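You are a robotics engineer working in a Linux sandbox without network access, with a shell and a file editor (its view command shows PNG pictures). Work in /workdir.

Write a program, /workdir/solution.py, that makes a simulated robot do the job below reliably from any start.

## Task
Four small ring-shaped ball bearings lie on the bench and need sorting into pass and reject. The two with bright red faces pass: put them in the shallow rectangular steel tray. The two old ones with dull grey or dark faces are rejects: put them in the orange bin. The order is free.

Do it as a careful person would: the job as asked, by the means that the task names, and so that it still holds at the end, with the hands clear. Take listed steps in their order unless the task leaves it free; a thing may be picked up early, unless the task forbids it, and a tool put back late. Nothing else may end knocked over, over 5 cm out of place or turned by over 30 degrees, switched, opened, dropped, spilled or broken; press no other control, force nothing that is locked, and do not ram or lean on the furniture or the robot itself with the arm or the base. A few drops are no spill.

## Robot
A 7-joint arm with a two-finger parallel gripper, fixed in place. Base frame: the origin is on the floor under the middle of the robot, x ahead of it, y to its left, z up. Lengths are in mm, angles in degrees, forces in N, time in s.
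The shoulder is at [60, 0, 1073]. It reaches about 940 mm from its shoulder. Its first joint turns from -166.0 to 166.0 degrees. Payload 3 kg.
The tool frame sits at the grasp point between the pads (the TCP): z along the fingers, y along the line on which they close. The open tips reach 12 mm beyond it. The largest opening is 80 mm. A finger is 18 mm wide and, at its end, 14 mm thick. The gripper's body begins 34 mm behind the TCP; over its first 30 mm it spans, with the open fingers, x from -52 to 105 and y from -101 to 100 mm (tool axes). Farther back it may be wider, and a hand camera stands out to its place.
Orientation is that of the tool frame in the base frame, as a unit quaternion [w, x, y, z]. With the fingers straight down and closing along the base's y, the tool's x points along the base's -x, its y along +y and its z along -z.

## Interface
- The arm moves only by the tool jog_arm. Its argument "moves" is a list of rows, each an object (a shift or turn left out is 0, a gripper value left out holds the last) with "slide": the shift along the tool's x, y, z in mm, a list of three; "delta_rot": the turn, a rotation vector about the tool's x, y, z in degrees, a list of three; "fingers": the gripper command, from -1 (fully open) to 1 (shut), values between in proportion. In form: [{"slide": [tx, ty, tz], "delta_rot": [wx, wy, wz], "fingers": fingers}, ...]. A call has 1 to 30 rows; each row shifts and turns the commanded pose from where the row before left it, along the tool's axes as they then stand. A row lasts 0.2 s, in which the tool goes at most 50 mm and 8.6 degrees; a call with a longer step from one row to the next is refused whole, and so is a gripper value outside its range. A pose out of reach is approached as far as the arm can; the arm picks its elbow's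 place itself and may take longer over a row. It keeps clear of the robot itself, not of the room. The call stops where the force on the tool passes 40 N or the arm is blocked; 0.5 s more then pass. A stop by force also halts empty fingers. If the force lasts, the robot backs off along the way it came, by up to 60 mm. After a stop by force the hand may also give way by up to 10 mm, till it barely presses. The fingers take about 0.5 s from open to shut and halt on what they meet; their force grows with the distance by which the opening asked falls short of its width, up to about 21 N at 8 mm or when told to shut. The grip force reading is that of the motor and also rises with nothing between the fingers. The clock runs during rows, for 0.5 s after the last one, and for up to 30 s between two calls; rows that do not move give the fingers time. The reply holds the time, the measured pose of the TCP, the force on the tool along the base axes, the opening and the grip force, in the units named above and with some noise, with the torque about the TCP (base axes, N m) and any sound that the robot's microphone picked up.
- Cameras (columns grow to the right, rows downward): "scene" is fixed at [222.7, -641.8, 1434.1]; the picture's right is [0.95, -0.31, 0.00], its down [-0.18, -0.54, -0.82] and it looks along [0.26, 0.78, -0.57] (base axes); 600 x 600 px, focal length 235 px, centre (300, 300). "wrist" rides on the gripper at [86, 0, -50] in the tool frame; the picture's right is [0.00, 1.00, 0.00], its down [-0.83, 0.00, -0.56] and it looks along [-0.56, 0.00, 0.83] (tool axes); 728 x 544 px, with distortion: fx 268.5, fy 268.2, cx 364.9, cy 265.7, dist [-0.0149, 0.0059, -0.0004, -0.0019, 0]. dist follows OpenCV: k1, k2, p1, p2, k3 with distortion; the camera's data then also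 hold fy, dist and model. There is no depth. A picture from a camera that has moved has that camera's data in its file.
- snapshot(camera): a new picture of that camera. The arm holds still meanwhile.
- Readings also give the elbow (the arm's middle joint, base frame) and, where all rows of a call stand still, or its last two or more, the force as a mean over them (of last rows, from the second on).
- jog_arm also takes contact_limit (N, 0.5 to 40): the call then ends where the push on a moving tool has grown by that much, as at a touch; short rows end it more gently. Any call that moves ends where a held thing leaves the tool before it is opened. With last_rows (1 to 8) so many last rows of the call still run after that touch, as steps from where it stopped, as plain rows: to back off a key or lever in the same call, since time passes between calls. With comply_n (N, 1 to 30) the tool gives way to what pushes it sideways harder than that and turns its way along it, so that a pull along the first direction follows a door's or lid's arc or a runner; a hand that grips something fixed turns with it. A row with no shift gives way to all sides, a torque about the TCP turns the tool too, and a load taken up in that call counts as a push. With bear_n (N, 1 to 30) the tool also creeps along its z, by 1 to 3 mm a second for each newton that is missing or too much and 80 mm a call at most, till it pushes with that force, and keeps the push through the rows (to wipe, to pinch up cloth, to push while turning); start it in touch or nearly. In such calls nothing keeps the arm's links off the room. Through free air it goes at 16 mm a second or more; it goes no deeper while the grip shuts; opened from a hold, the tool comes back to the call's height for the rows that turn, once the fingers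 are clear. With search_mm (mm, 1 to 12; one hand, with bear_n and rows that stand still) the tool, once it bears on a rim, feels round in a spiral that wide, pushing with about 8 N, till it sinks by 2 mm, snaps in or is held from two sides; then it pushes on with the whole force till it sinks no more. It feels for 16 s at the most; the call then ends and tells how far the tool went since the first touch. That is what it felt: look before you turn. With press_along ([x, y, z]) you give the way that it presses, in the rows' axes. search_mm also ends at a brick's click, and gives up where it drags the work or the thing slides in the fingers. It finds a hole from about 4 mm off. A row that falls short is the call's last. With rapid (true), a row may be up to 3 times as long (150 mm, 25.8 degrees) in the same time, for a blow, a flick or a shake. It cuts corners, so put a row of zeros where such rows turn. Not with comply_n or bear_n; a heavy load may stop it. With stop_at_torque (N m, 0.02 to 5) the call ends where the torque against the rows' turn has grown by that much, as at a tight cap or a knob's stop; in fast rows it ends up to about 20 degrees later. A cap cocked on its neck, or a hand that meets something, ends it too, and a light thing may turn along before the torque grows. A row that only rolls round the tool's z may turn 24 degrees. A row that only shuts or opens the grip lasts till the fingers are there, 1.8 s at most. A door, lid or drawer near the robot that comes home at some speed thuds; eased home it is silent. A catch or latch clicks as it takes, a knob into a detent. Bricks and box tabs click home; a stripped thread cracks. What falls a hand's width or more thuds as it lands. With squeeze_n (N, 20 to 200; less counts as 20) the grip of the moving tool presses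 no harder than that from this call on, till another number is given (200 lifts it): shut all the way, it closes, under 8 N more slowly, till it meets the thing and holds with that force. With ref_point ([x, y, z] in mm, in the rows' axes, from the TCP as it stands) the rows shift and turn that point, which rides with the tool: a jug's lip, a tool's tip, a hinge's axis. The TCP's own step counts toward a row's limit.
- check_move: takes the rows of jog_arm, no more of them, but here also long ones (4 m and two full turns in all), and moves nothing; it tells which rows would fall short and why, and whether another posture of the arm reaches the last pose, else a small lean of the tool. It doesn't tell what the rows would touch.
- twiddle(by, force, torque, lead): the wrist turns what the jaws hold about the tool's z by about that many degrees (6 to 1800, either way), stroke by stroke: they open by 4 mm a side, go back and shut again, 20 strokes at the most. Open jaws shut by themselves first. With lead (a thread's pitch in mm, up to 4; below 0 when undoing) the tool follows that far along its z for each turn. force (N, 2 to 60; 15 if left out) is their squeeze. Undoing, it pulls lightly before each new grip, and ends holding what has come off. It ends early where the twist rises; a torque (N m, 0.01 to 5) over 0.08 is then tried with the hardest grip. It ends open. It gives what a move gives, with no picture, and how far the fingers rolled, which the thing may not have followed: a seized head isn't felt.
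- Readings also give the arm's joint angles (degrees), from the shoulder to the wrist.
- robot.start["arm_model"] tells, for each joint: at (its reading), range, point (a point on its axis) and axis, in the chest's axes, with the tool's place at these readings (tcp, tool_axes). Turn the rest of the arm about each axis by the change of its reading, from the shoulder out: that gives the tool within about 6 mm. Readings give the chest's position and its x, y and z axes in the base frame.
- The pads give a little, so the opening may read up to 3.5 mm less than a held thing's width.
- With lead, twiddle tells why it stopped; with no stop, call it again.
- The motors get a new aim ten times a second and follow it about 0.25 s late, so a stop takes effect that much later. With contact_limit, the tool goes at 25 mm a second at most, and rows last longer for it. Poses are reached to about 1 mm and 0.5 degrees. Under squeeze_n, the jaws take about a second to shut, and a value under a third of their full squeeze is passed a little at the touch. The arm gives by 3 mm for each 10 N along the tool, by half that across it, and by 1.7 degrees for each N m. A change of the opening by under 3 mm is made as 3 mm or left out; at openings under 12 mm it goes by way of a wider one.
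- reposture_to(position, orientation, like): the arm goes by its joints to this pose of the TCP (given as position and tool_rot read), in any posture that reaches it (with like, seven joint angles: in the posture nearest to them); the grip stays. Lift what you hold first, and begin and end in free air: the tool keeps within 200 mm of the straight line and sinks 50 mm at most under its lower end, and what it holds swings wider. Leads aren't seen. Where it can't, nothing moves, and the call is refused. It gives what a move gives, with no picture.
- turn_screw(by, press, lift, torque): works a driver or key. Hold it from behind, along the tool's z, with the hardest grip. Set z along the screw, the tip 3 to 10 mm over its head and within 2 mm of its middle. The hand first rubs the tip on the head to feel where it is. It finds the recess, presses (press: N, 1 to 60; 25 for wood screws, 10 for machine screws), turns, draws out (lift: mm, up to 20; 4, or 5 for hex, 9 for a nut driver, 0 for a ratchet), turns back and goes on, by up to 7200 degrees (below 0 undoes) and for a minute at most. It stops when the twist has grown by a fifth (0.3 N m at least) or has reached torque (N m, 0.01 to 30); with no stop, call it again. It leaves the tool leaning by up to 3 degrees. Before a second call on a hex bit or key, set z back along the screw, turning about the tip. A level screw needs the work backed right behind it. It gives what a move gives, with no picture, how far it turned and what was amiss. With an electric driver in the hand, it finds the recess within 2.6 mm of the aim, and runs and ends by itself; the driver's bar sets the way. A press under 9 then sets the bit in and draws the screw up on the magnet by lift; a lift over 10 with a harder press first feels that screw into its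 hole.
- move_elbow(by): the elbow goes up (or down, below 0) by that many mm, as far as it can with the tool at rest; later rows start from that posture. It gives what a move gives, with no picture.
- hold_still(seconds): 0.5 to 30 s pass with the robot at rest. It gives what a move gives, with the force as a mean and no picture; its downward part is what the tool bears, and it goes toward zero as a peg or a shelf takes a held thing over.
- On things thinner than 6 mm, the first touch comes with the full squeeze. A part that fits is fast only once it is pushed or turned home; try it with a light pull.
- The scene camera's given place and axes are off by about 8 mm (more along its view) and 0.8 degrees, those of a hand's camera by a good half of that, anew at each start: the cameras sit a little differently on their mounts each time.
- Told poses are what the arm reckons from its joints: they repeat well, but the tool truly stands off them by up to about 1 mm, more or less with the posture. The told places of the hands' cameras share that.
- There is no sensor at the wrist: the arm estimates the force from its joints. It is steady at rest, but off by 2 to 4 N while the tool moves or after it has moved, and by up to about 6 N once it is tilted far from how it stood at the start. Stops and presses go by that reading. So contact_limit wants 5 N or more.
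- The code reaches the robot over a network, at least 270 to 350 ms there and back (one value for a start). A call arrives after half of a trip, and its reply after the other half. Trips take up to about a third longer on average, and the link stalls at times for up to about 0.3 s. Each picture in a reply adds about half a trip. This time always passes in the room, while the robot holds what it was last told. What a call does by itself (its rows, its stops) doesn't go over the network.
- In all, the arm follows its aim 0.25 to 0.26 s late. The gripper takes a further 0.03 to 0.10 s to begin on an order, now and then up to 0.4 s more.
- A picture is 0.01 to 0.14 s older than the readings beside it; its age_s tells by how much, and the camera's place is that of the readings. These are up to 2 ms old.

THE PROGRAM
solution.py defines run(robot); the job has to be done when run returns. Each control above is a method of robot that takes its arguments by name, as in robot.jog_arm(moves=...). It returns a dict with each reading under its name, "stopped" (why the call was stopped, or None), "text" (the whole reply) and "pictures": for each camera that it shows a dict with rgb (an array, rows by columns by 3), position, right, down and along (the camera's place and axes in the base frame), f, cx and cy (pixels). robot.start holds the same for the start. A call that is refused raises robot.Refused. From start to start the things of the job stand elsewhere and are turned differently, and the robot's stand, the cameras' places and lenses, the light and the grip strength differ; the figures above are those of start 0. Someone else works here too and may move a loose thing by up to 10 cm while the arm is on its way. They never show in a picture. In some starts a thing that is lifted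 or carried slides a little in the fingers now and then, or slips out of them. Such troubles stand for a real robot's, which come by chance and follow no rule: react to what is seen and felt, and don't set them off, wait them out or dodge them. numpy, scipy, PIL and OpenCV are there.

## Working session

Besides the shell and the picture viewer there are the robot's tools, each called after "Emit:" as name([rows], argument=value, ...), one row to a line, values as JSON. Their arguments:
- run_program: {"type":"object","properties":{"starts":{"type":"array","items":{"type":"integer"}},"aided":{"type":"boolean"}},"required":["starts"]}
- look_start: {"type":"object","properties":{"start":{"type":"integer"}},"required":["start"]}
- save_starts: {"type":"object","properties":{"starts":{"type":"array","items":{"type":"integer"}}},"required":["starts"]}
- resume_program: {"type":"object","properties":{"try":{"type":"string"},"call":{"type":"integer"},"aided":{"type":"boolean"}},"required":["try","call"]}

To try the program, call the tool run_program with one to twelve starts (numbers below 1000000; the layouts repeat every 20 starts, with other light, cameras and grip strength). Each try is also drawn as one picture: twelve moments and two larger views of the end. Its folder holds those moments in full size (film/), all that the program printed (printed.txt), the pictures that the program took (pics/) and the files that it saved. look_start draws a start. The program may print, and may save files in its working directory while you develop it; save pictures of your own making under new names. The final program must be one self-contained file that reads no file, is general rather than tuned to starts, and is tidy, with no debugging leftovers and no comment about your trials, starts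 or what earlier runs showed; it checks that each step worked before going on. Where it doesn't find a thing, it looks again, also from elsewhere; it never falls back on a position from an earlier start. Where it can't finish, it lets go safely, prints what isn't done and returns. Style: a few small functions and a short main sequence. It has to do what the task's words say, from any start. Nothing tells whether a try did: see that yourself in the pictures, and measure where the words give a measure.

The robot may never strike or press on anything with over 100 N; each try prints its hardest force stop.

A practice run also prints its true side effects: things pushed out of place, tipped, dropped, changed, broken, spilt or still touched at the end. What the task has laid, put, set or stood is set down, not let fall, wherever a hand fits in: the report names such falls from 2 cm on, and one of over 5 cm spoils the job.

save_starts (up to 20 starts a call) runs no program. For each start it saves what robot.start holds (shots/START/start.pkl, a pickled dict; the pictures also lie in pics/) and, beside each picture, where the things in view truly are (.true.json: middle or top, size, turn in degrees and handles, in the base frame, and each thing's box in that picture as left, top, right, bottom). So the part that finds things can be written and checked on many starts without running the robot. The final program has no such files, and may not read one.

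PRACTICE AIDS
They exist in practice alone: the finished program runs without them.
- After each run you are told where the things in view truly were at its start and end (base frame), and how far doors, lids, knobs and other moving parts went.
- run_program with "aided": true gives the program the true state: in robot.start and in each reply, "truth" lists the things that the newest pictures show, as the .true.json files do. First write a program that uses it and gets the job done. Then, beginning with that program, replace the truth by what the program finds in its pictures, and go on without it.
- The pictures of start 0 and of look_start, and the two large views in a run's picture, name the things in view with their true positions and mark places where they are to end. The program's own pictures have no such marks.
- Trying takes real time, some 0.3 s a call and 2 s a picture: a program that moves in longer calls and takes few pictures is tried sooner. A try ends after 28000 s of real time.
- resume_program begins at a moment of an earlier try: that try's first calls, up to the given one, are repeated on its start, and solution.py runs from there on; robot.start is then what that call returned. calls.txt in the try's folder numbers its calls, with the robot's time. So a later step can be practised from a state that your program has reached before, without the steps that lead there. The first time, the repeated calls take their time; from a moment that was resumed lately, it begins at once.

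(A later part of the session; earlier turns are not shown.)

View /workdir/dev/m2.png

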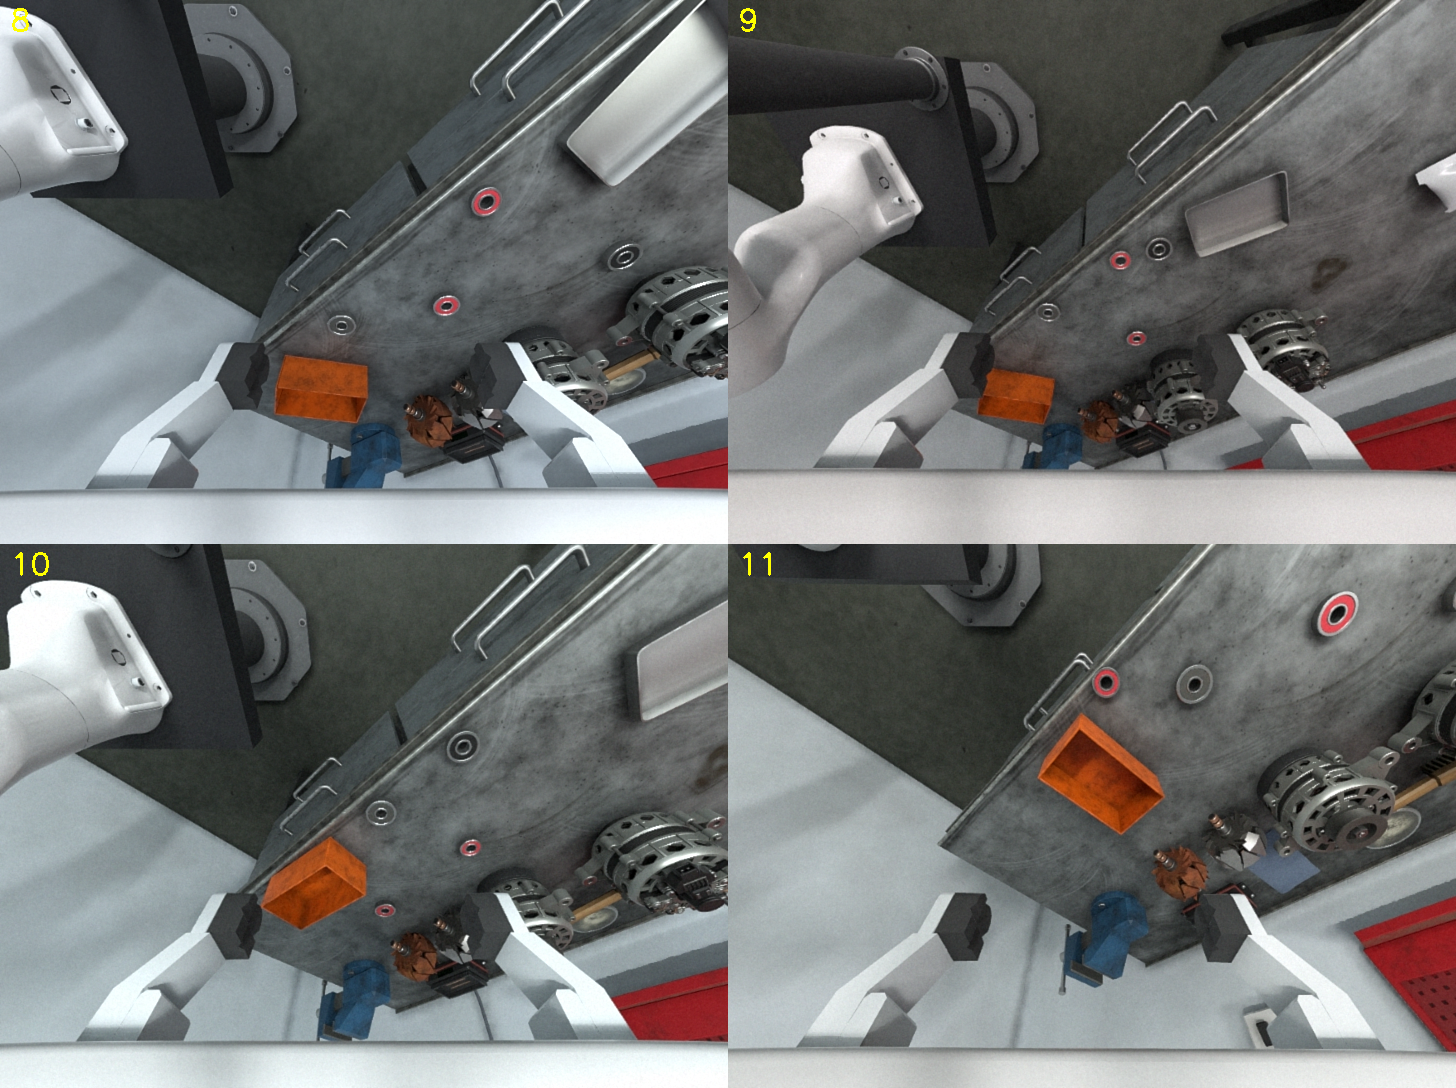

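View /workdir/dev/m4.png

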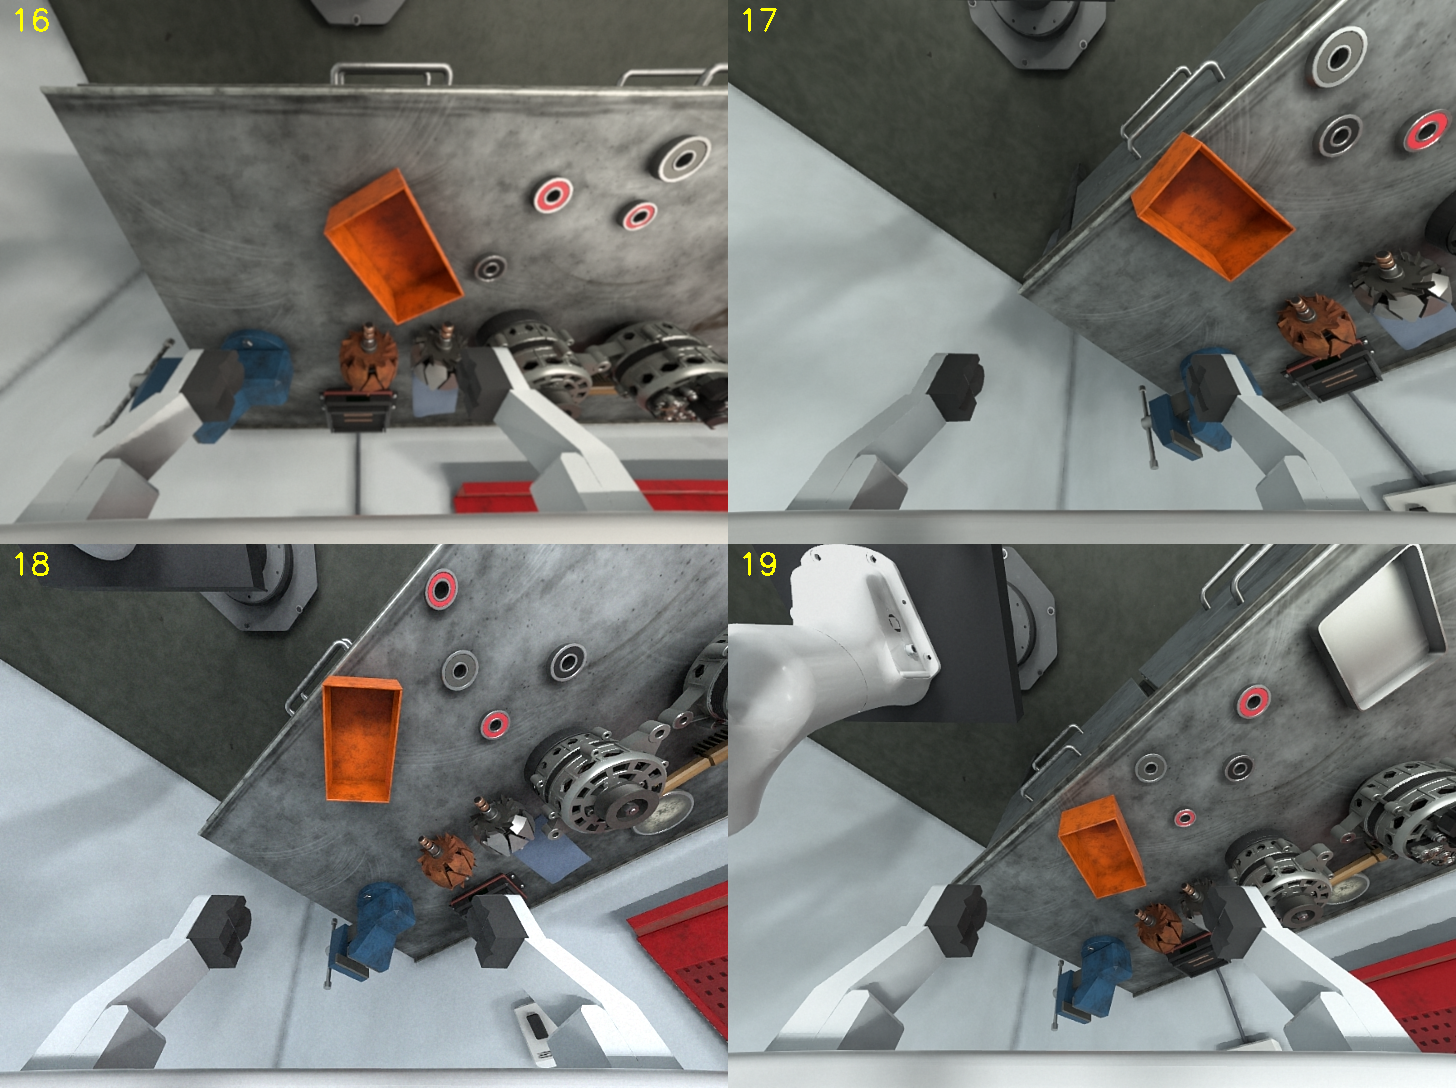

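```bash
cd /workdir; python3 -c "
import pickle,json,numpy as np,cv2
for s in range(16,20):
    d=pickle.load(open(f'shots/{s}/start.pkl','rb'))
    T={}
    for c in ['scene','wrist']:
        for t in json.load(open(f'shots/{s}/pics/000_{c}.true.json'))['things']:
            if 'size' not in t: print(t); continue
            T[(t['name'],tuple(t['centre']))]=t
    print(s,d['position'],d['joint angles'],d['chest position'])
    for k in sorted(T):
        t=T[k]
        if 'nut' in k[0]: continue
        print('    ',t['name'],t['centre'],t['size'],t['yaw'],t['tilt'],t['foot_top_z'])
"
```

```text
{'name': 'upper right drawer', 'centre': [541.0, 52.0, 736.0], 'handles': [[368.0, 52.0, 755.0]], 'moves': 'slides', 'axis': [-1.0, 0.0, 0.0], 'now': 0.0, 'shut_open': [0.0, 320.0], 'box': [218, 333, 321, 442]}
{'name': 'upper right drawer', 'centre': [541.0, 52.0, 736.0], 'handles': [[368.0, 52.0, 755.0]], 'moves': 'slides', 'axis': [-1.0, 0.0, 0.0], 'now': 0.0, 'shut_open': [0.0, 320.0], 'box': [330, 61, 453, 85]}
16 [470.9, 5.7, 1162.1] [0.9, -26.8, -0.1, 132.3, -0.1, 74.6, 0.9] [-0.1, 0.0, 1073.1]
     bright rotor [763.0, 140.0, 929.0] [98.0, 98.0, 150.0] -90.0 90 [875.0, 982.0]
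     old bearing [459.0, 384.0, 887.0] [51.0, 51.0, 14.0] 178.0 0 [880.0, 894.0]
     old bearing [613.0, 199.0, 887.0] [47.0, 47.0, 14.0] 165.0 0 [880.0, 894.0]
     orange parts bin [569.0, 55.0, 915.0] [170.0, 100.0, 70.0] -148.0 0 [880.0, 950.0]
     red-sealed bearing [502.0, 248.0, 886.0] [46.0, 46.0, 13.0] 68.0 0 [880.0, 893.0]
     red-sealed bearing [530.0, 375.0, 886.0] [40.0, 40.0, 13.0] -22.0 0 [880.0, 893.0]
     ribbed pulley [765.0, 280.0, 1017.0] [60.0, 60.0, 24.0] -70.0 0 [1005.0, 1029.0]
     rusty rotor [763.0, 20.0, 929.0] [98.0, 98.0, 150.0] -90.0 90 [875.0, 982.0]
     steel parts tray [468.0, 592.0, 891.0] [150.0, 100.0, 22.0] -2.0 0 [880.0, 902.0]
17 [356.1, 182.0, 1190.0] [26.7, -38.7, 3.6, 137.0, 2.3, 81.6, 29.1] [-0.1, -0.0, 1073.1]
     old bearing [243.0, 438.0, 887.0] [51.0, 51.0, 14.0] -138.0 0 [880.0, 894.0]
     old bearing [317.0, 479.0, 887.0] [47.0, 47.0, 14.0] -86.0 0 [880.0, 894.0]
     orange parts bin [404.0, 334.0, 915.0] [170.0, 100.0, 70.0] 55.0 0 [880.0, 950.0]
     red-sealed bearing [158.0, 547.0, 886.0] [40.0, 40.0, 13.0] 167.0 0 [880.0, 893.0]
     red-sealed bearing [311.0, 580.0, 886.0] [46.0, 46.0, 13.0] -45.0 0 [880.0, 893.0]
     steel parts tray [117.0, 682.0, 891.0] [150.0, 100.0, 22.0] -158.0 0 [880.0, 902.0]
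18 [306.4, 396.8, 1261.7] [55.7, -16.0, 2.1, 108.0, 0.6, 88.0, 57.7] [-0.1, -0.1, 1073.1]
     old bearing [260.0, 679.0, 887.0] [47.0, 47.0, 14.0] -150.0 0 [880.0, 894.0]
     old bearing [271.0, 531.0, 887.0] [51.0, 51.0, 14.0] -110.0 0 [880.0, 894.0]
     orange parts bin [365.0, 391.0, 915.0] [170.0, 100.0, 70.0] 177.0 0 [880.0, 950.0]
     red-sealed bearing [182.0, 492.0, 886.0] [40.0, 40.0, 13.0] 23.0 0 [880.0, 893.0]
     red-sealed bearing [346.0, 601.0, 886.0] [46.0, 46.0, 13.0] -154.0 0 [880.0, 893.0]
     ribbed pulley [413.0, 739.0, 1017.0] [60.0, 60.0, 24.0] -25.0 0 [1005.0, 1029.0]
     steel parts tray [37.0, 706.0, 891.0] [150.0, 100.0, 22.0] -4.0 0 [880.0, 902.0]
19 [84.6, 368.4, 1232.6] [74.2, -34.3, 8.7, 127.3, 4.9, 86.7, 81.0] [0.1, 0.0, 1073.1]
     old bearing [187.0, 603.0, 887.0] [47.0, 47.0, 14.0] -8.0 0 [880.0, 894.0]
     old bearing [189.0, 460.0, 887.0] [51.0, 51.0, 14.0] -108.0 0 [880.0, 894.0]
     orange parts bin [342.0, 391.0, 915.0] [170.0, 100.0, 70.0] -157.0 0 [880.0, 950.0]
     red-sealed bearing [86.0, 591.0, 886.0] [46.0, 46.0, 13.0] -35.0 0 [880.0, 893.0]
     red-sealed bearing [286.0, 535.0, 886.0] [40.0, 40.0, 13.0] 30.0 0 [880.0, 893.0]
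     steel parts tray [11.0, 719.0, 891.0] [150.0, 100.0, 22.0] 48.0 0 [880.0, 902.0]
```

```bash
cd /workdir; python3 -c "
import pickle,json,numpy as np,cv2
from scipy.spatial.transform import Rotation as Ro
np.set_printoptions(precision=3,suppress=True)
ims=[]
for s in range(20):
    d=pickle.load(open(f'shots/{s}/start.pkl','rb'))
    R=Ro.from_quat(d['tool_rot'],scalar_first=True).as_matrix()
    p=d['pictures']['wrist']
    print(s,R.T@(p['position']-d['position']),R.T@p['along'],R.T@p['right'],p['f'],p['fy'],p['cx'],p['cy'],p['dist'])
    ims.append(d['pictures']['scene']['rgb'][:,:,::-1])
cv2.imwrite('dev/sc.png',np.vstack([np.hstack([ims[1],ims[2],ims[5]]),np.hstack([ims[8],ims[12],ims[17]])]))
"
```

```text
0 [ 86.1  -0.3 -50.5] [-0.562  0.001  0.827] [ 0.001  1.    -0.001] 268.5 268.2 364.9 265.7 [-0.015  0.006 -0.    -0.002  0.   ]
1 [ 86.702   0.403 -50.725] [-0.564 -0.002  0.826] [0.    1.    0.002] 268.5 268.2 364.9 265.7 [-0.015  0.006 -0.    -0.002  0.   ]
2 [ 86.6   0.  -50.9] [-0.562  0.     0.828] [ 0.  1. -0.] 268.5 268.2 364.9 265.7 [-0.015  0.006 -0.    -0.002  0.   ]
3 [ 86.4    -0.027 -50.8  ] [-0.563 -0.001  0.827] [0.    1.    0.001] 268.5 268.2 364.9 265.7 [-0.015  0.006 -0.    -0.002  0.   ]
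4 [ 86.8   0.2 -50.9] [-0.562  0.003  0.827] [ 0.001  1.    -0.002] 268.5 268.2 364.9 265.7 [-0.015  0.006 -0.    -0.002  0.   ]
5 [ 86.4  -0.3 -50.7] [-0.562 -0.001  0.827] [-0.001  1.     0.   ] 268.5 268.2 364.9 265.7 [-0.015  0.006 -0.    -0.002  0.   ]
6 [ 85.802   0.073 -50.829] [-0.561  0.     0.827] [ 0.  1. -0.] 268.5 268.2 364.9 265.7 [-0.015  0.006 -0.    -0.002  0.   ]
7 [ 86.6    -0.326 -50.674] [-0.562 -0.003  0.827] [-0.002  1.     0.002] 268.5 268.2 364.9 265.7 [-0.015  0.006 -0.    -0.002  0.   ]
8 [ 86.399   0.373 -50.7  ] [-0.563 -0.002  0.827] [-0.001  1.     0.001] 268.5 268.2 364.9 265.7 [-0.015  0.006 -0.    -0.002  0.   ]
9 [ 85.601   0.1   -50.629] [-0.562 -0.     0.827] [-0.  1.  0.] 268.5 268.2 364.9 265.7 [-0.015  0.006 -0.    -0.002  0.   ]
10 [ 86.301  -0.427 -50.4  ] [-0.563  0.002  0.827] [ 0.     1.    -0.002] 268.5 268.2 364.9 265.7 [-0.015  0.006 -0.    -0.002  0.   ]
11 [ 86.199   0.572 -50.8  ] [-0.563 -0.002  0.827] [-0.     1.     0.002] 268.5 268.2 364.9 265.7 [-0.015  0.006 -0.    -0.002  0.   ]
12 [ 85.7   0.3 -50.5] [-0.562  0.001  0.827] [ 0.     1.    -0.001] 268.5 268.2 364.9 265.7 [-0.015  0.006 -0.    -0.002  0.   ]
13 [ 86.5   0.1 -51. ] [-0.562  0.     0.827] [0.002 1.    0.001] 268.5 268.2 364.9 265.7 [-0.015  0.006 -0.    -0.002  0.   ]
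14 [ 86.702   0.202 -50.826] [-0.563 -0.001  0.827] [-0.     1.     0.001] 268.5 268.2 364.9 265.7 [-0.015  0.006 -0.    -0.002  0.   ]
15 [ 85.299   0.369 -50.701] [-0.562  0.002  0.827] [ 0.     1.    -0.003] 268.5 268.2 364.9 265.7 [-0.015  0.006 -0.    -0.002  0.   ]
16 [ 85.602   0.2   -50.729] [-0.564  0.001  0.826] [-0.001  1.    -0.001] 268.5 268.2 364.9 265.7 [-0.015  0.006 -0.    -0.002  0.   ]
17 [ 86.901   0.048 -50.6  ] [-0.563 -0.     0.827] [-0.001  1.    -0.001] 268.5 268.2 364.9 265.7 [-0.015  0.006 -0.    -0.002  0.   ]
18 [ 86.1  -0.7 -50.3] [-0.562  0.001  0.827] [-0.     1.    -0.001] 268.5 268.2 364.9 265.7 [-0.015  0.006 -0.    -0.002  0.   ]
19 [ 85.5  -0.5 -51. ] [-0.562  0.001  0.827] [ 0.001  1.    -0.   ] 268.5 268.2 364.9 265.7 [-0.015  0.006 -0.    -0.002  0.   ]
```

View /workdir/dev/sc.png

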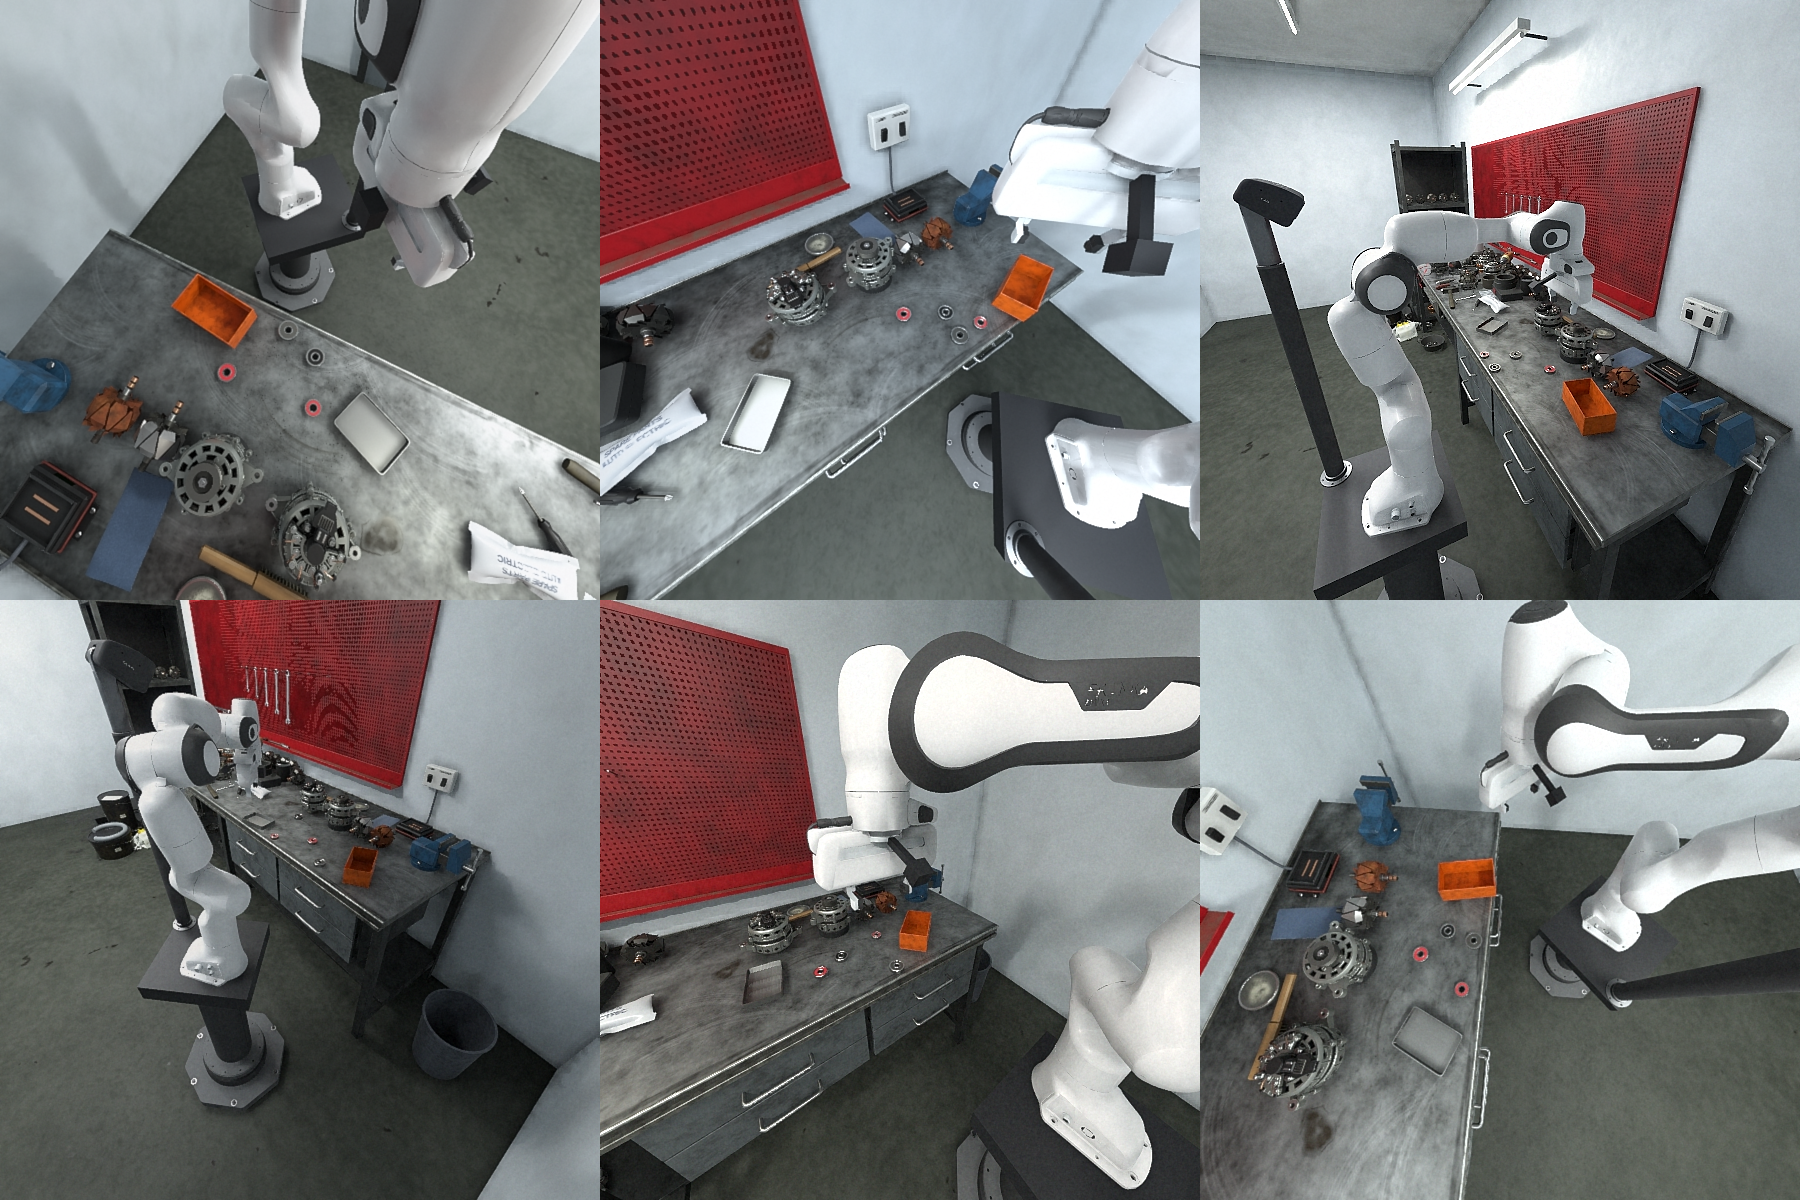

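```bash
cd /workdir; cat > solution.py <<'EOF'
import numpy as np, pickle
from scipy.spatial.transform import Rotation as Rot

def Rz(a): return Rot.from_euler('z', a, degrees=True).as_matrix()
DOWN = np.diag([-1., 1., -1.])
def orient(yaw, pitch=0, roll=0):
    return Rz(yaw) @ DOWN @ Rot.from_euler('y', pitch, degrees=True).as_matrix() @ Rot.from_euler('x', roll, degrees=True).as_matrix()
class Arm:
    def __init__(s, robot):
        s.robot = robot; s.last = robot.start; s.f = -1
    @property
    def p(s): return np.array(s.last['position'])
    @property
    def R(s): return Rot.from_quat(s.last['tool_rot'], scalar_first=True).as_matrix()
    def go(s, p, R=None, step=35, **kw):
        R0 = s.R; p0 = s.p; R = R0 if R is None else R
        rv = Rot.from_matrix(R0.T @ R).as_rotvec(degrees=True)
        n = int(max(1, np.ceil(np.linalg.norm(p - p0) / step), np.ceil(np.linalg.norm(rv) / 8)))
        rows = []
        for i in range(n):
            Ri = R0 @ Rot.from_rotvec(rv * i / n, degrees=True).as_matrix()
            rows.append(dict(slide=(Ri.T @ (p - p0) / n).tolist(), delta_rot=(rv / n).tolist(), fingers=s.f))
        s.last = s.robot.jog_arm(moves=rows, **kw)
        print('go', np.round(p, 1), '->', s.last['position'], 'ang', round(np.degrees(Rot.from_matrix(s.R.T @ R).magnitude()), 2), s.last['force'], s.last['stopped'], s.last['time_s'], list(s.last.get('pictures', {})), s.last['joint angles'])
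    def grip(s, f):
        s.f = f
        s.last = s.robot.jog_arm(moves=[dict(fingers=f)])
        print('grip', f, s.last['width'], s.last['finger_force'], s.last['time_s'])

def run(robot):
    a = Arm(robot)
    T = robot.start['truth']
    T = T['things'] if isinstance(T, dict) else T
    print(T)
    b = [t for t in T if 'bin' in t['name']][0]
    a.go(np.array([560, 300, 1100.]), orient(0))
    print(a.last['text'])
    s = robot.snapshot(camera='wrist'); print(s.keys(), s['text'])
    a.go(np.array([560, 300, 1100.]), orient(0, 20))
    robot.snapshot(camera='wrist')
    a.go(np.array([560, 300, 1100.]), orient(0, -20))
    robot.snapshot(camera='wrist')
    a.go(np.array([560, 180, 920.]), orient(0))
    a.go(np.array([560, 180, 880.]), orient(0), step=3, contact_limit=6)
    print(a.last['text'])
    a.go(np.array([560, 180, 1000.]), orient(0))
    a.grip(0.0); a.grip(-0.5); a.grip(0.5)
    c = np.array(b['centre']); yaw = b['yaw'] + 90
    a.go(np.array([c[0], c[1], 1000.]), orient(yaw))
    a.go(np.array([c[0], c[1], 930.]), orient(yaw))
    a.go(np.array([c[0], c[1], 890.]), orient(yaw), step=3, contact_limit=5)
    print(a.last['text'])
    robot.snapshot(camera='scene')
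    a.go(np.array([c[0], c[1], 1000.]), orient(yaw))
    u = Rz(yaw)[:, 1]
    for roll, off in ((12, 38), (-12, 38)):
        q = c + u * off * np.sign(roll)
        R = orient(yaw, 0, roll)
        print('roll', roll, 'tool y', R[:, 1], 'off', u * off * np.sign(roll))
        a.go(np.array([q[0], q[1], 1000.]), R)
        a.go(np.array([q[0], q[1], 950.]), R)
        a.go(np.array([q[0], q[1], 890.]), R, step=3, contact_limit=5)
        robot.snapshot(camera='scene')
        a.go(np.array([q[0], q[1], 1000.]), R)
EOF
```

```text
(no output)
```

Emit:
run_program(starts=[0], aided=true)

```text
start 0: the program ran to its end; ended at 38 s after 27 calls; force stops 0; side effects: none; picture: runs/002_start0/film.png
truly, at the start (base frame, mm): red-sealed bearing middle [503.0, 340.0, 886.0], turned 45.0 degrees; steel parts tray middle [528.0, 643.0, 891.0], turned 93.0 degrees; red-sealed bearing middle [523.0, 259.0, 886.0], turned 88.0 degrees; old bearing middle [630.0, 320.0, 887.0], turned -90.0 degrees; orange parts bin middle [577.0, 26.0, 915.0], turned -99.0 degrees; old bearing middle [532.0, 422.0, 887.0], turned -51.0 degrees; shaft nut middle [815.0, 280.0, 1026.0], turned -70.0 degrees; ribbed pulley middle [815.0, 280.0, 1017.0], turned -70.0 degrees
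truly, at the end (base frame, mm): red-sealed bearing middle [503.0, 340.0, 886.0], turned 45.0 degrees; steel parts tray middle [528.0, 643.0, 891.0], turned 93.0 degrees; red-sealed bearing middle [523.0, 259.0, 886.0], turned 88.0 degrees; old bearing middle [630.0, 320.0, 887.0], turned -90.0 degrees; orange parts bin middle [577.0, 24.0, 915.0], turned -99.0 degrees; old bearing middle [532.0, 422.0, 887.0], turned -51.0 degrees; rusty rotor middle [813.0, 20.0, 929.0], turned -90.0 degrees; upper right drawer middle [591.0, 52.0, 736.0], slid to 0.0 (shut 0.0, open 320.0); bright rotor middle [813.0, 140.0, 929.0], turned -90.0 degrees; ribbed pulley middle [815.0, 280.0, 1017.0], turned -70.0 degrees; shaft nut middle [815.0, 280.0, 1026.0], turned -70.0 degrees; pulley-up alternator middle [815.0, 280.0, 956.0], turned -70.0 degrees; vice jaw middle [860.0, -278.0, 958.0], slid to 30.0 (shut 0.0, open 90.0); lower right drawer middle [591.0, 52.0, 592.0], slid to 0.0 (shut 0.0, open 320.0)
truly, parts that move: upper right drawer slides from 0 (shut) to 320 (open) mm: 0 at the start, 0 to 0 on the way, 0 at the end; lower right drawer slides from 0 (shut) to 320 (open) mm: 0 at the start, 0 to 0 on the way, 0 at the end; upper middle drawer slides from 0 (shut) to 320 (open) mm: 0 at the start, 0 to 0 on the way, 0 at the end; vice jaw slides from 0 (shut) to 90 (open) mm: 30 at the start, 30 to 30 on the way, 30 at the end
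90.] -> [577.5, 26.1, 916.5] ang 0.48 [-1.3, 0.8, -1.3] stopped in row 7: the force on the tool changed by as much as was asked; the commanded pose now lies on the row's line, as far along as the tool got 20.6 [] [11.8, 8.4, -8.8, 133.5, 1.4, 38.1, 11.0]
time_s: 20.6
position: [577.5, 26.1, 916.5]
tool_rot: [0.001, 0.078, 0.997, -0.004]
force: [-1.3, 0.8, -1.3]
wrist_torque: [-0.06, -0.08, 0.44]
width: 19.9
finger_force: 0.0
joint angles: [11.8, 8.4, -8.8, 133.5, 1.4, 38.1, 11.0]
elbow: [187.1, 13.9, 1374.2]
joints allow a turn about the tool's z of: [110.0, -220.0]
chest position: [0.0, -0.1, 1073.1]
chest axes: [[1.0, 0.0, 0.0], [0.0, 1.0, 0.0], [0.0, 0.0, 1.0]]
stopped in row 7: the force on the tool changed by as much as was asked; the commanded pose now lies on the row's line, as far along as the tool got
go [ 577.   26. 1000.] -> [576.6, 26.2, 999.7] ang 0.26 [-1.7, 0.0, -0.8] None 22.5 [] [11.6, -0.1, -8.7, 129.9, 0.2, 50.4, 11.7]
roll 12 tool y [ 0.153016    0.96610498 -0.20791169] off [ 5.94450967 37.53215694  0.        ]
go [ 582.9   63.5 1000. ] -> [583.1, 62.2, 1000.2] ang 0.34 [-1.7, 0.0, -1.5] None 23.7 [] [15.3, 3.3, -5.4, 125.0, -13.3, 56.5, 27.2]
go [582.9  63.5 950. ] -> [582.7, 64.5, 950.5] ang 0.29 [-1.2, -0.9, -1.5] None 24.9 [] [15.1, 7.7, -5.3, 127.4, -13.9, 49.7, 28.1]
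go [582.9  63.5 890. ] -> [583.1, 64.5, 924.5] ang 0.35 [-0.4, -1.0, 0.4] stopped in row 11: the force on the tool changed by as much as was asked; the commanded pose now lies on the row's line, as far along as the tool got 27.8 [] [14.9, 10.3, -5.3, 128.3, -14.3, 46.2, 28.8]
go [ 582.9   63.5 1000. ] -> [582.5, 64.0, 999.9] ang 0.47 [-1.9, 0.2, -1.6] None 29.7 [] [15.1, 3.3, -4.9, 125.0, -13.6, 56.5, 27.5]
roll -12 tool y [0.153016   0.96610498 0.20791169] off [ -5.94450967 -37.53215694  -0.        ]
go [ 571.1  -11.5 1000. ] -> [571.4, -11.9, 1000.5] ang 0.45 [-0.1, -0.2, 1.3] None 31.3 [] [7.3, -1.4, -11.8, 131.8, 15.9, 49.6, -5.9]
go [571.1 -11.5 950. ] -> [570.8, -11.5, 949.8] ang 0.21 [-1.4, 0.0, -2.4] None 32.5 [] [7.5, 3.5, -11.3, 134.3, 18.5, 42.7, -8.6]
go [571.1 -11.5 890. ] -> [571.2, -11.5, 925.3] ang 0.38 [-1.5, 0.3, 1.3] stopped in row 10: the force on the tool changed by as much as was asked; the commanded pose now lies on the row's line, as far along as the tool got 35.3 [] [7.3, 6.4, -10.9, 134.8, 20.5, 39.5, -10.4]
go [ 571.1  -11.5 1000. ] -> [571.6, -12.5, 999.9] ang 0.35 [-1.3, -1.0, -0.9] None 37.4 [] [7.0, -1.3, -11.5, 131.7, 15.8, 49.8, -5.7]
```

```bash
cd /workdir; ls -R runs/002_start0 | head -50; cut -c1-260 runs/002_start0/printed.txt | head -75
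```

```text
runs/002_start0:
calls.txt
film
film.png
pics
printed.txt
solution.py

runs/002_start0/film:
00_0s.png
01_6s.png
02_12s.png
03_12s.png
04_17s.png
05_21s.png
06_28s.png
07_28s.png
08_35s.png
09_35s.png
10_36s.png
11_38s.png

runs/002_start0/pics:
000_scene.json
000_scene.png
000_wrist.json
000_wrist.png
002_wrist.json
002_wrist.png
004_wrist.json
004_wrist.png
007_wrist.json
007_wrist.png
019_scene.json
019_scene.png
025_scene.json
025_scene.png
031_scene.json
031_scene.png
[{'name': 'red-sealed bearing', 'centre': [503.0, 340.0, 886.0], 'size': [40.0, 40.0, 13.0], 'yaw': 45.0, 'tilt': 0, 'foot_top_z': [880.0, 893.0]}, {'name': 'steel parts tray', 'centre': [528.0, 643.0, 891.0], 'size': [150.0, 100.0, 22.0], 'yaw': 93.0, 'tilt':
go [ 560.  300. 1100.] -> [560.0, 299.9, 1100.6] ang 0.16 [-0.2, -0.4, -2.0] None 1.9 [] [28.5, 5.0, 2.6, 107.8, -0.2, 67.3, 31.2]
time_s: 1.9
position: [560.0, 299.9, 1100.6]
tool_rot: [-0.001, 0.0, 1.0, -0.001]
force: [-0.2, -0.4, -2.0]
wrist_torque: [0.03, -0.08, 0.32]
width: 80.1
finger_force: 0.0
joint angles: [28.5, 5.0, 2.6, 107.8, -0.2, 67.3, 31.2]
elbow: [155.0, 56.0, 1381.0]
joints allow a turn about the tool's z of: [80.0, -240.0]
chest position: [-0.1, -0.1, 1073.1]
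chest axes: [[1.0, 0.0, 0.0001], [0.0, 1.0, 0.0], [-0.0001, 0.0, 1.0]]
dict_keys(['stopped', 'text', 'taken', 'truth', 'pictures']) taken
go [ 560.  300. 1100.] -> [559.0, 299.9, 1099.7] ang 0.49 [-1.1, -0.4, 0.1] None 3.7 [] [25.7, 16.2, 2.3, 90.7, 8.7, 90.5, 26.6]
go [ 560.  300. 1100.] -> [560.5, 300.3, 1100.4] ang 0.45 [-0.9, -0.3, -1.1] None 6.0 [] [29.5, -2.8, 3.6, 122.5, -15.0, 44.6, 42.3]
go [560. 180. 920.] -> [560.9, 179.7, 919.0] ang 0.4 [-1.6, -1.0, 1.0] None 8.6 [] [21.4, 9.9, -1.6, 130.8, 0.5, 39.0, 19.6]
go [560. 180. 880.] -> [560.4, 180.2, 916.0] ang 0.43 [-2.6, -0.6, 0.2] stopped in row 3: the force on the tool changed by as much as was asked; the commanded pose now lies on the row's line, as far along as the tool got 10.0 [] [21.5, 10.3, -1.6, 130.8, 0.2, 
time_s: 10.0
position: [560.4, 180.2, 916.0]
tool_rot: [0.003, 0.002, 1.0, -0.001]
force: [-2.6, -0.6, 0.2]
wrist_torque: [0.03, -0.2, 0.34]
width: 80.1
finger_force: 0.0
joint angles: [21.5, 10.3, -1.6, 130.8, 0.2, 38.7, 19.9]
elbow: [189.0, 48.0, 1369.0]
joints allow a turn about the tool's z of: [100.0, -230.0]
chest position: [0.0, -0.1, 1073.1]
chest axes: [[1.0, 0.0, 0.0], [0.0, 1.0, 0.0], [0.0, 0.0, 1.0]]
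stopped in row 3: the force on the tool changed by as much as was asked; the commanded pose now lies on the row's line, as far along as the tool got
go [ 560.  180. 1000.] -> [560.2, 179.4, 999.8] ang 0.34 [-1.8, -2.3, -0.4] None 11.5 [] [21.1, 2.1, -1.4, 127.1, 0.3, 50.8, 19.2]
grip 0.0 40.0 0.1 12.9
grip -0.5 59.9 0.1 14.1
grip 0.5 19.9 0.1 15.3
go [ 577.   26. 1000.] -> [576.7, 25.4, 1000.8] ang 0.26 [-1.3, -0.4, -2.2] None 17.1 [] [12.1, -0.2, -9.3, 129.9, 0.3, 50.5, 11.5]
go [577.  26. 930.] -> [577.1, 26.7, 929.6] ang 0.48 [-1.0, -0.8, 0.1] None 18.5 [] [12.0, 6.8, -8.9, 133.1, 0.8, 40.1, 11.5]
go [577.  26. 890.] -> [577.5, 26.1, 916.5] ang 0.48 [-1.3, 0.8, -1.3] stopped in row 7: the force on the tool changed by as much as was asked; the commanded pose now lies on the row's line, as far along as the tool got 20.6 [] [11.8, 8.4, -8.8, 133.5, 1.4, 38
time_s: 20.6
position: [577.5, 26.1, 916.5]
tool_rot: [0.001, 0.078, 0.997, -0.004]
force: [-1.3, 0.8, -1.3]
wrist_torque: [-0.06, -0.08, 0.44]
width: 19.9
finger_force: 0.0
joint angles: [11.8, 8.4, -8.8, 133.5, 1.4, 38.1, 11.0]
elbow: [187.1, 13.9, 1374.2]
joints allow a turn about the tool's z of: [110.0, -220.0]
chest position: [0.0, -0.1, 1073.1]
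chest axes: [[1.0, 0.0, 0.0], [0.0, 1.0, 0.0], [0.0, 0.0, 1.0]]
stopped in row 7: the force on the tool changed by as much as was asked; the commanded pose now lies on the row's line, as far along as the tool got
go [ 577.   26. 1000.] -> [576.6, 26.2, 999.7] ang 0.26 [-1.7, 0.0, -0.8] None 22.5 [] [11.6, -0.1, -8.7, 129.9, 0.2, 50.4, 11.7]
roll 12 tool y [ 0.153016    0.96610498 -0.20791169] off [ 5.94450967 37.53215694  0.        ]
go [ 582.9   63.5 1000. ] -> [583.1, 62.2, 1000.2] ang 0.34 [-1.7, 0.0, -1.5] None 23.7 [] [15.3, 3.3, -5.4, 125.0, -13.3, 56.5, 27.2]
go [582.9  63.5 950. ] -> [582.7, 64.5, 950.5] ang 0.29 [-1.2, -0.9, -1.5] None 24.9 [] [15.1, 7.7, -5.3, 127.4, -13.9, 49.7, 28.1]
go [582.9  63.5 890. ] -> [583.1, 64.5, 924.5] ang 0.35 [-0.4, -1.0, 0.4] stopped in row 11: the force on the tool changed by as much as was asked; the commanded pose now lies on the row's line, as far along as the tool got 27.8 [] [14.9, 10.3, -5.3, 128.3, -1
go [ 582.9   63.5 1000. ] -> [582.5, 64.0, 999.9] ang 0.47 [-1.9, 0.2, -1.6] None 29.7 [] [15.1, 3.3, -4.9, 125.0, -13.6, 56.5, 27.5]
roll -12 tool y [0.153016   0.96610498 0.20791169] off [ -5.94450967 -37.53215694  -0.        ]
go [ 571.1  -11.5 1000. ] -> [571.4, -11.9, 1000.5] ang 0.45 [-0.1, -0.2, 1.3] None 31.3 [] [7.3, -1.4, -11.8, 131.8, 15.9, 49.6, -5.9]
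go [571.1 -11.5 950. ] -> [570.8, -11.5, 949.8] ang 0.21 [-1.4, 0.0, -2.4] None 32.5 [] [7.5, 3.5, -11.3, 134.3, 18.5, 42.7, -8.6]
go [571.1 -11.5 890. ] -> [571.2, -11.5, 925.3] ang 0.38 [-1.5, 0.3, 1.3] stopped in row 10: the force on the tool changed by as much as was asked; the commanded pose now lies on the row's line, as far along as the tool got 35.3 [] [7.3, 6.4, -10.9, 134.8, 20.
go [ 571.1  -11.5 1000. ] -> [571.6, -12.5, 999.9] ang 0.35 [-1.3, -1.0, -0.9] None 37.4 [] [7.0, -1.3, -11.5, 131.7, 15.8, 49.8, -5.7]
```

View /workdir/runs/002_start0/film.png

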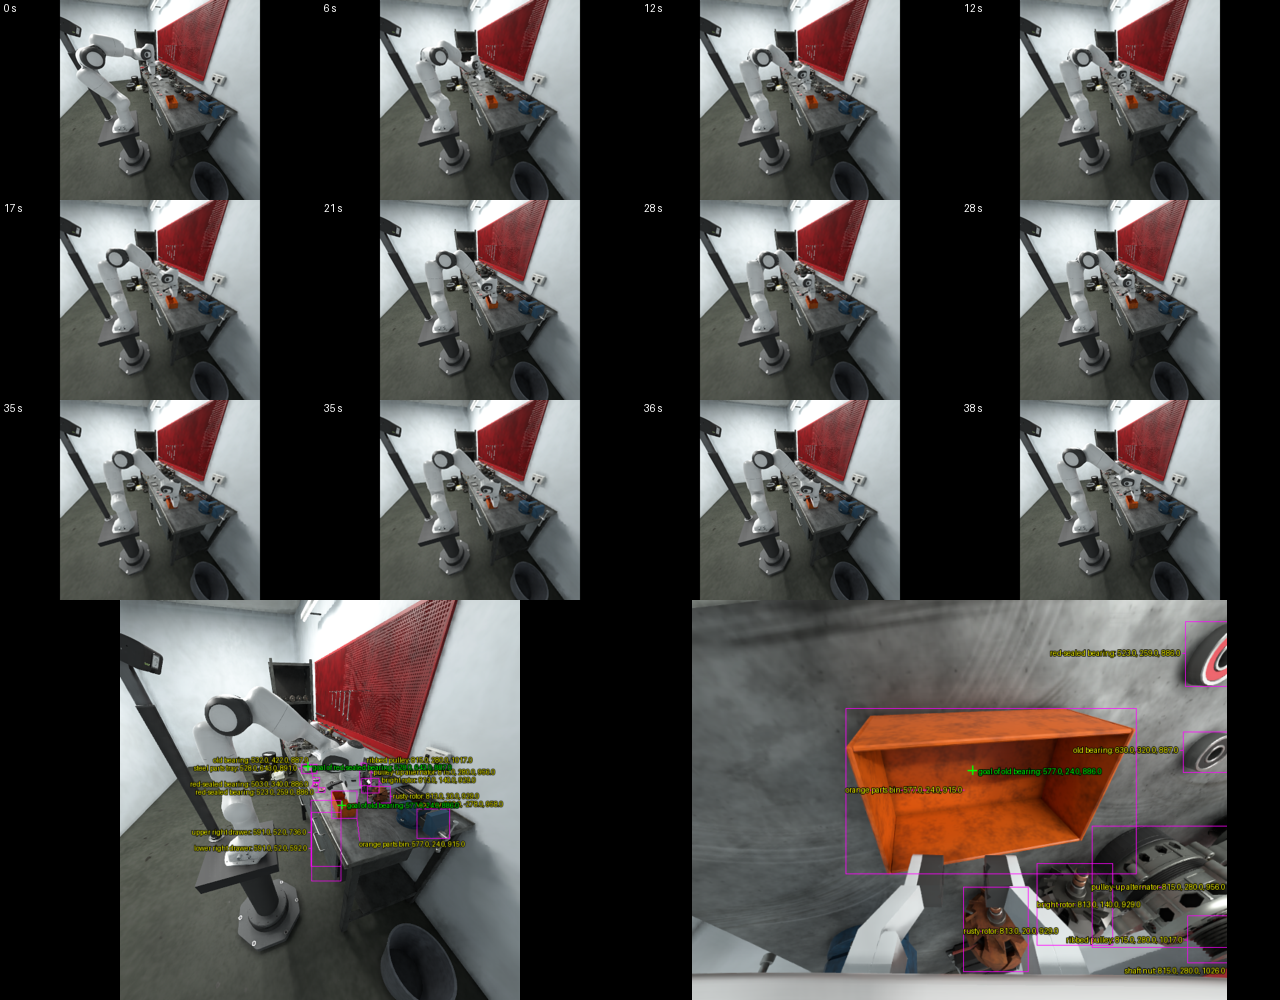

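```bash
cd /workdir; cat > dev/truth.py <<'EOF'
import json,glob,numpy as np
def truth(s):
    T={}
    for c in ['scene','wrist']:
        for t in json.load(open(f'/workdir/shots/{s%20}/pics/000_{c}.true.json'))['things']:
            if 'size' in t: T[(t['name'],tuple(t['centre']))]=t
    return list(T.values())
EOF
python3 -c "
import sys; sys.path.insert(0,'dev')
from truth import *
for s in range(20):
    T=[t for t in truth(s) if any(k in t['name'] for k in ('bearing','bin','tray'))]
    print(s,' '.join('%s r%d a%d;'%(t['name'][:3],np.hypot(t['centre'][0]-60,t['centre'][1]),np.degrees(np.arctan2(t['centre'][1],t['centre'][0]-60))) for t in sorted(T,key=lambda t:t['name'])))
for th in range(0,50,5):
    t=np.radians(th); dz=-180+207*np.cos(t)-88*np.sin(t)
    print(th, round(88*np.cos(t)+207*np.sin(t)+np.sqrt(708**2-dz**2)))
"
```

```text
0 old r653 a29; old r633 a41; ora r517 a2; red r558 a37; red r530 a29; ste r795 a53;
1 old r591 a82; old r515 a76; ora r490 a55; red r705 a79; red r625 a61; ste r785 a88;
2 old r501 a57; old r431 a61; ora r437 a28; red r411 a51; red r594 a66; ste r832 a94;
3 old r671 a80; old r479 a63; ora r550 a49; red r605 a83; red r508 a76; ste r760 a93;
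4 old r632 a73; old r458 a61; ora r522 a37; red r619 a82; red r655 a65; ste r758 a92;
5 old r458 a38; old r581 a34; ora r540 a-6; red r530 a47; red r582 a18; ste r787 a51;
6 old r739 a71; old r499 a60; ora r619 a42; red r611 a79; red r652 a62; ste r768 a86;
7 old r604 a59; old r612 a48; ora r563 a30; red r654 a86; red r681 a59; ste r806 a85;
8 old r881 a81; old r525 a57; ora r595 a41; red r645 a85; red r663 a69; ste r790 a94;
9 old r576 a88; old r407 a65; ora r518 a31; red r512 a85; red r613 a66; ste r691 a94;
10 old r579 a86; old r490 a71; ora r461 a48; red r672 a69; red r639 a49; ste r841 a95;
11 old r878 a81; old r605 a67; ora r566 a49; red r492 a62; red r736 a78; ste r883 a95;
12 old r697 a27; old r505 a21; ora r572 a2; red r678 a13; red r711 a34; ste r847 a41;
13 old r668 a67; old r474 a60; ora r555 a42; red r584 a85; red r627 a61; ste r827 a93;
14 old r647 a65; old r588 a75; ora r620 a49; red r610 a82; red r527 a60; ste r762 a88;
15 old r625 a52; old r538 a61; ora r554 a37; red r657 a85; red r675 a61; ste r789 a82;
16 old r587 a19; old r553 a43; ora r511 a6; red r601 a38; red r506 a29; ste r718 a55;
17 old r543 a61; old r474 a67; ora r479 a44; red r555 a79; red r631 a66; ste r684 a85;
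18 old r707 a73; old r571 a68; ora r495 a52; red r506 a76; red r665 a64; ste r706 a91;
19 old r616 a78; old r477 a74; ora r482 a54; red r580 a67; red r591 a87; ste r720 a93;
0 795
5 813
10 831
15 847
20 861
25 875
30 886
35 896
40 904
45 910
```

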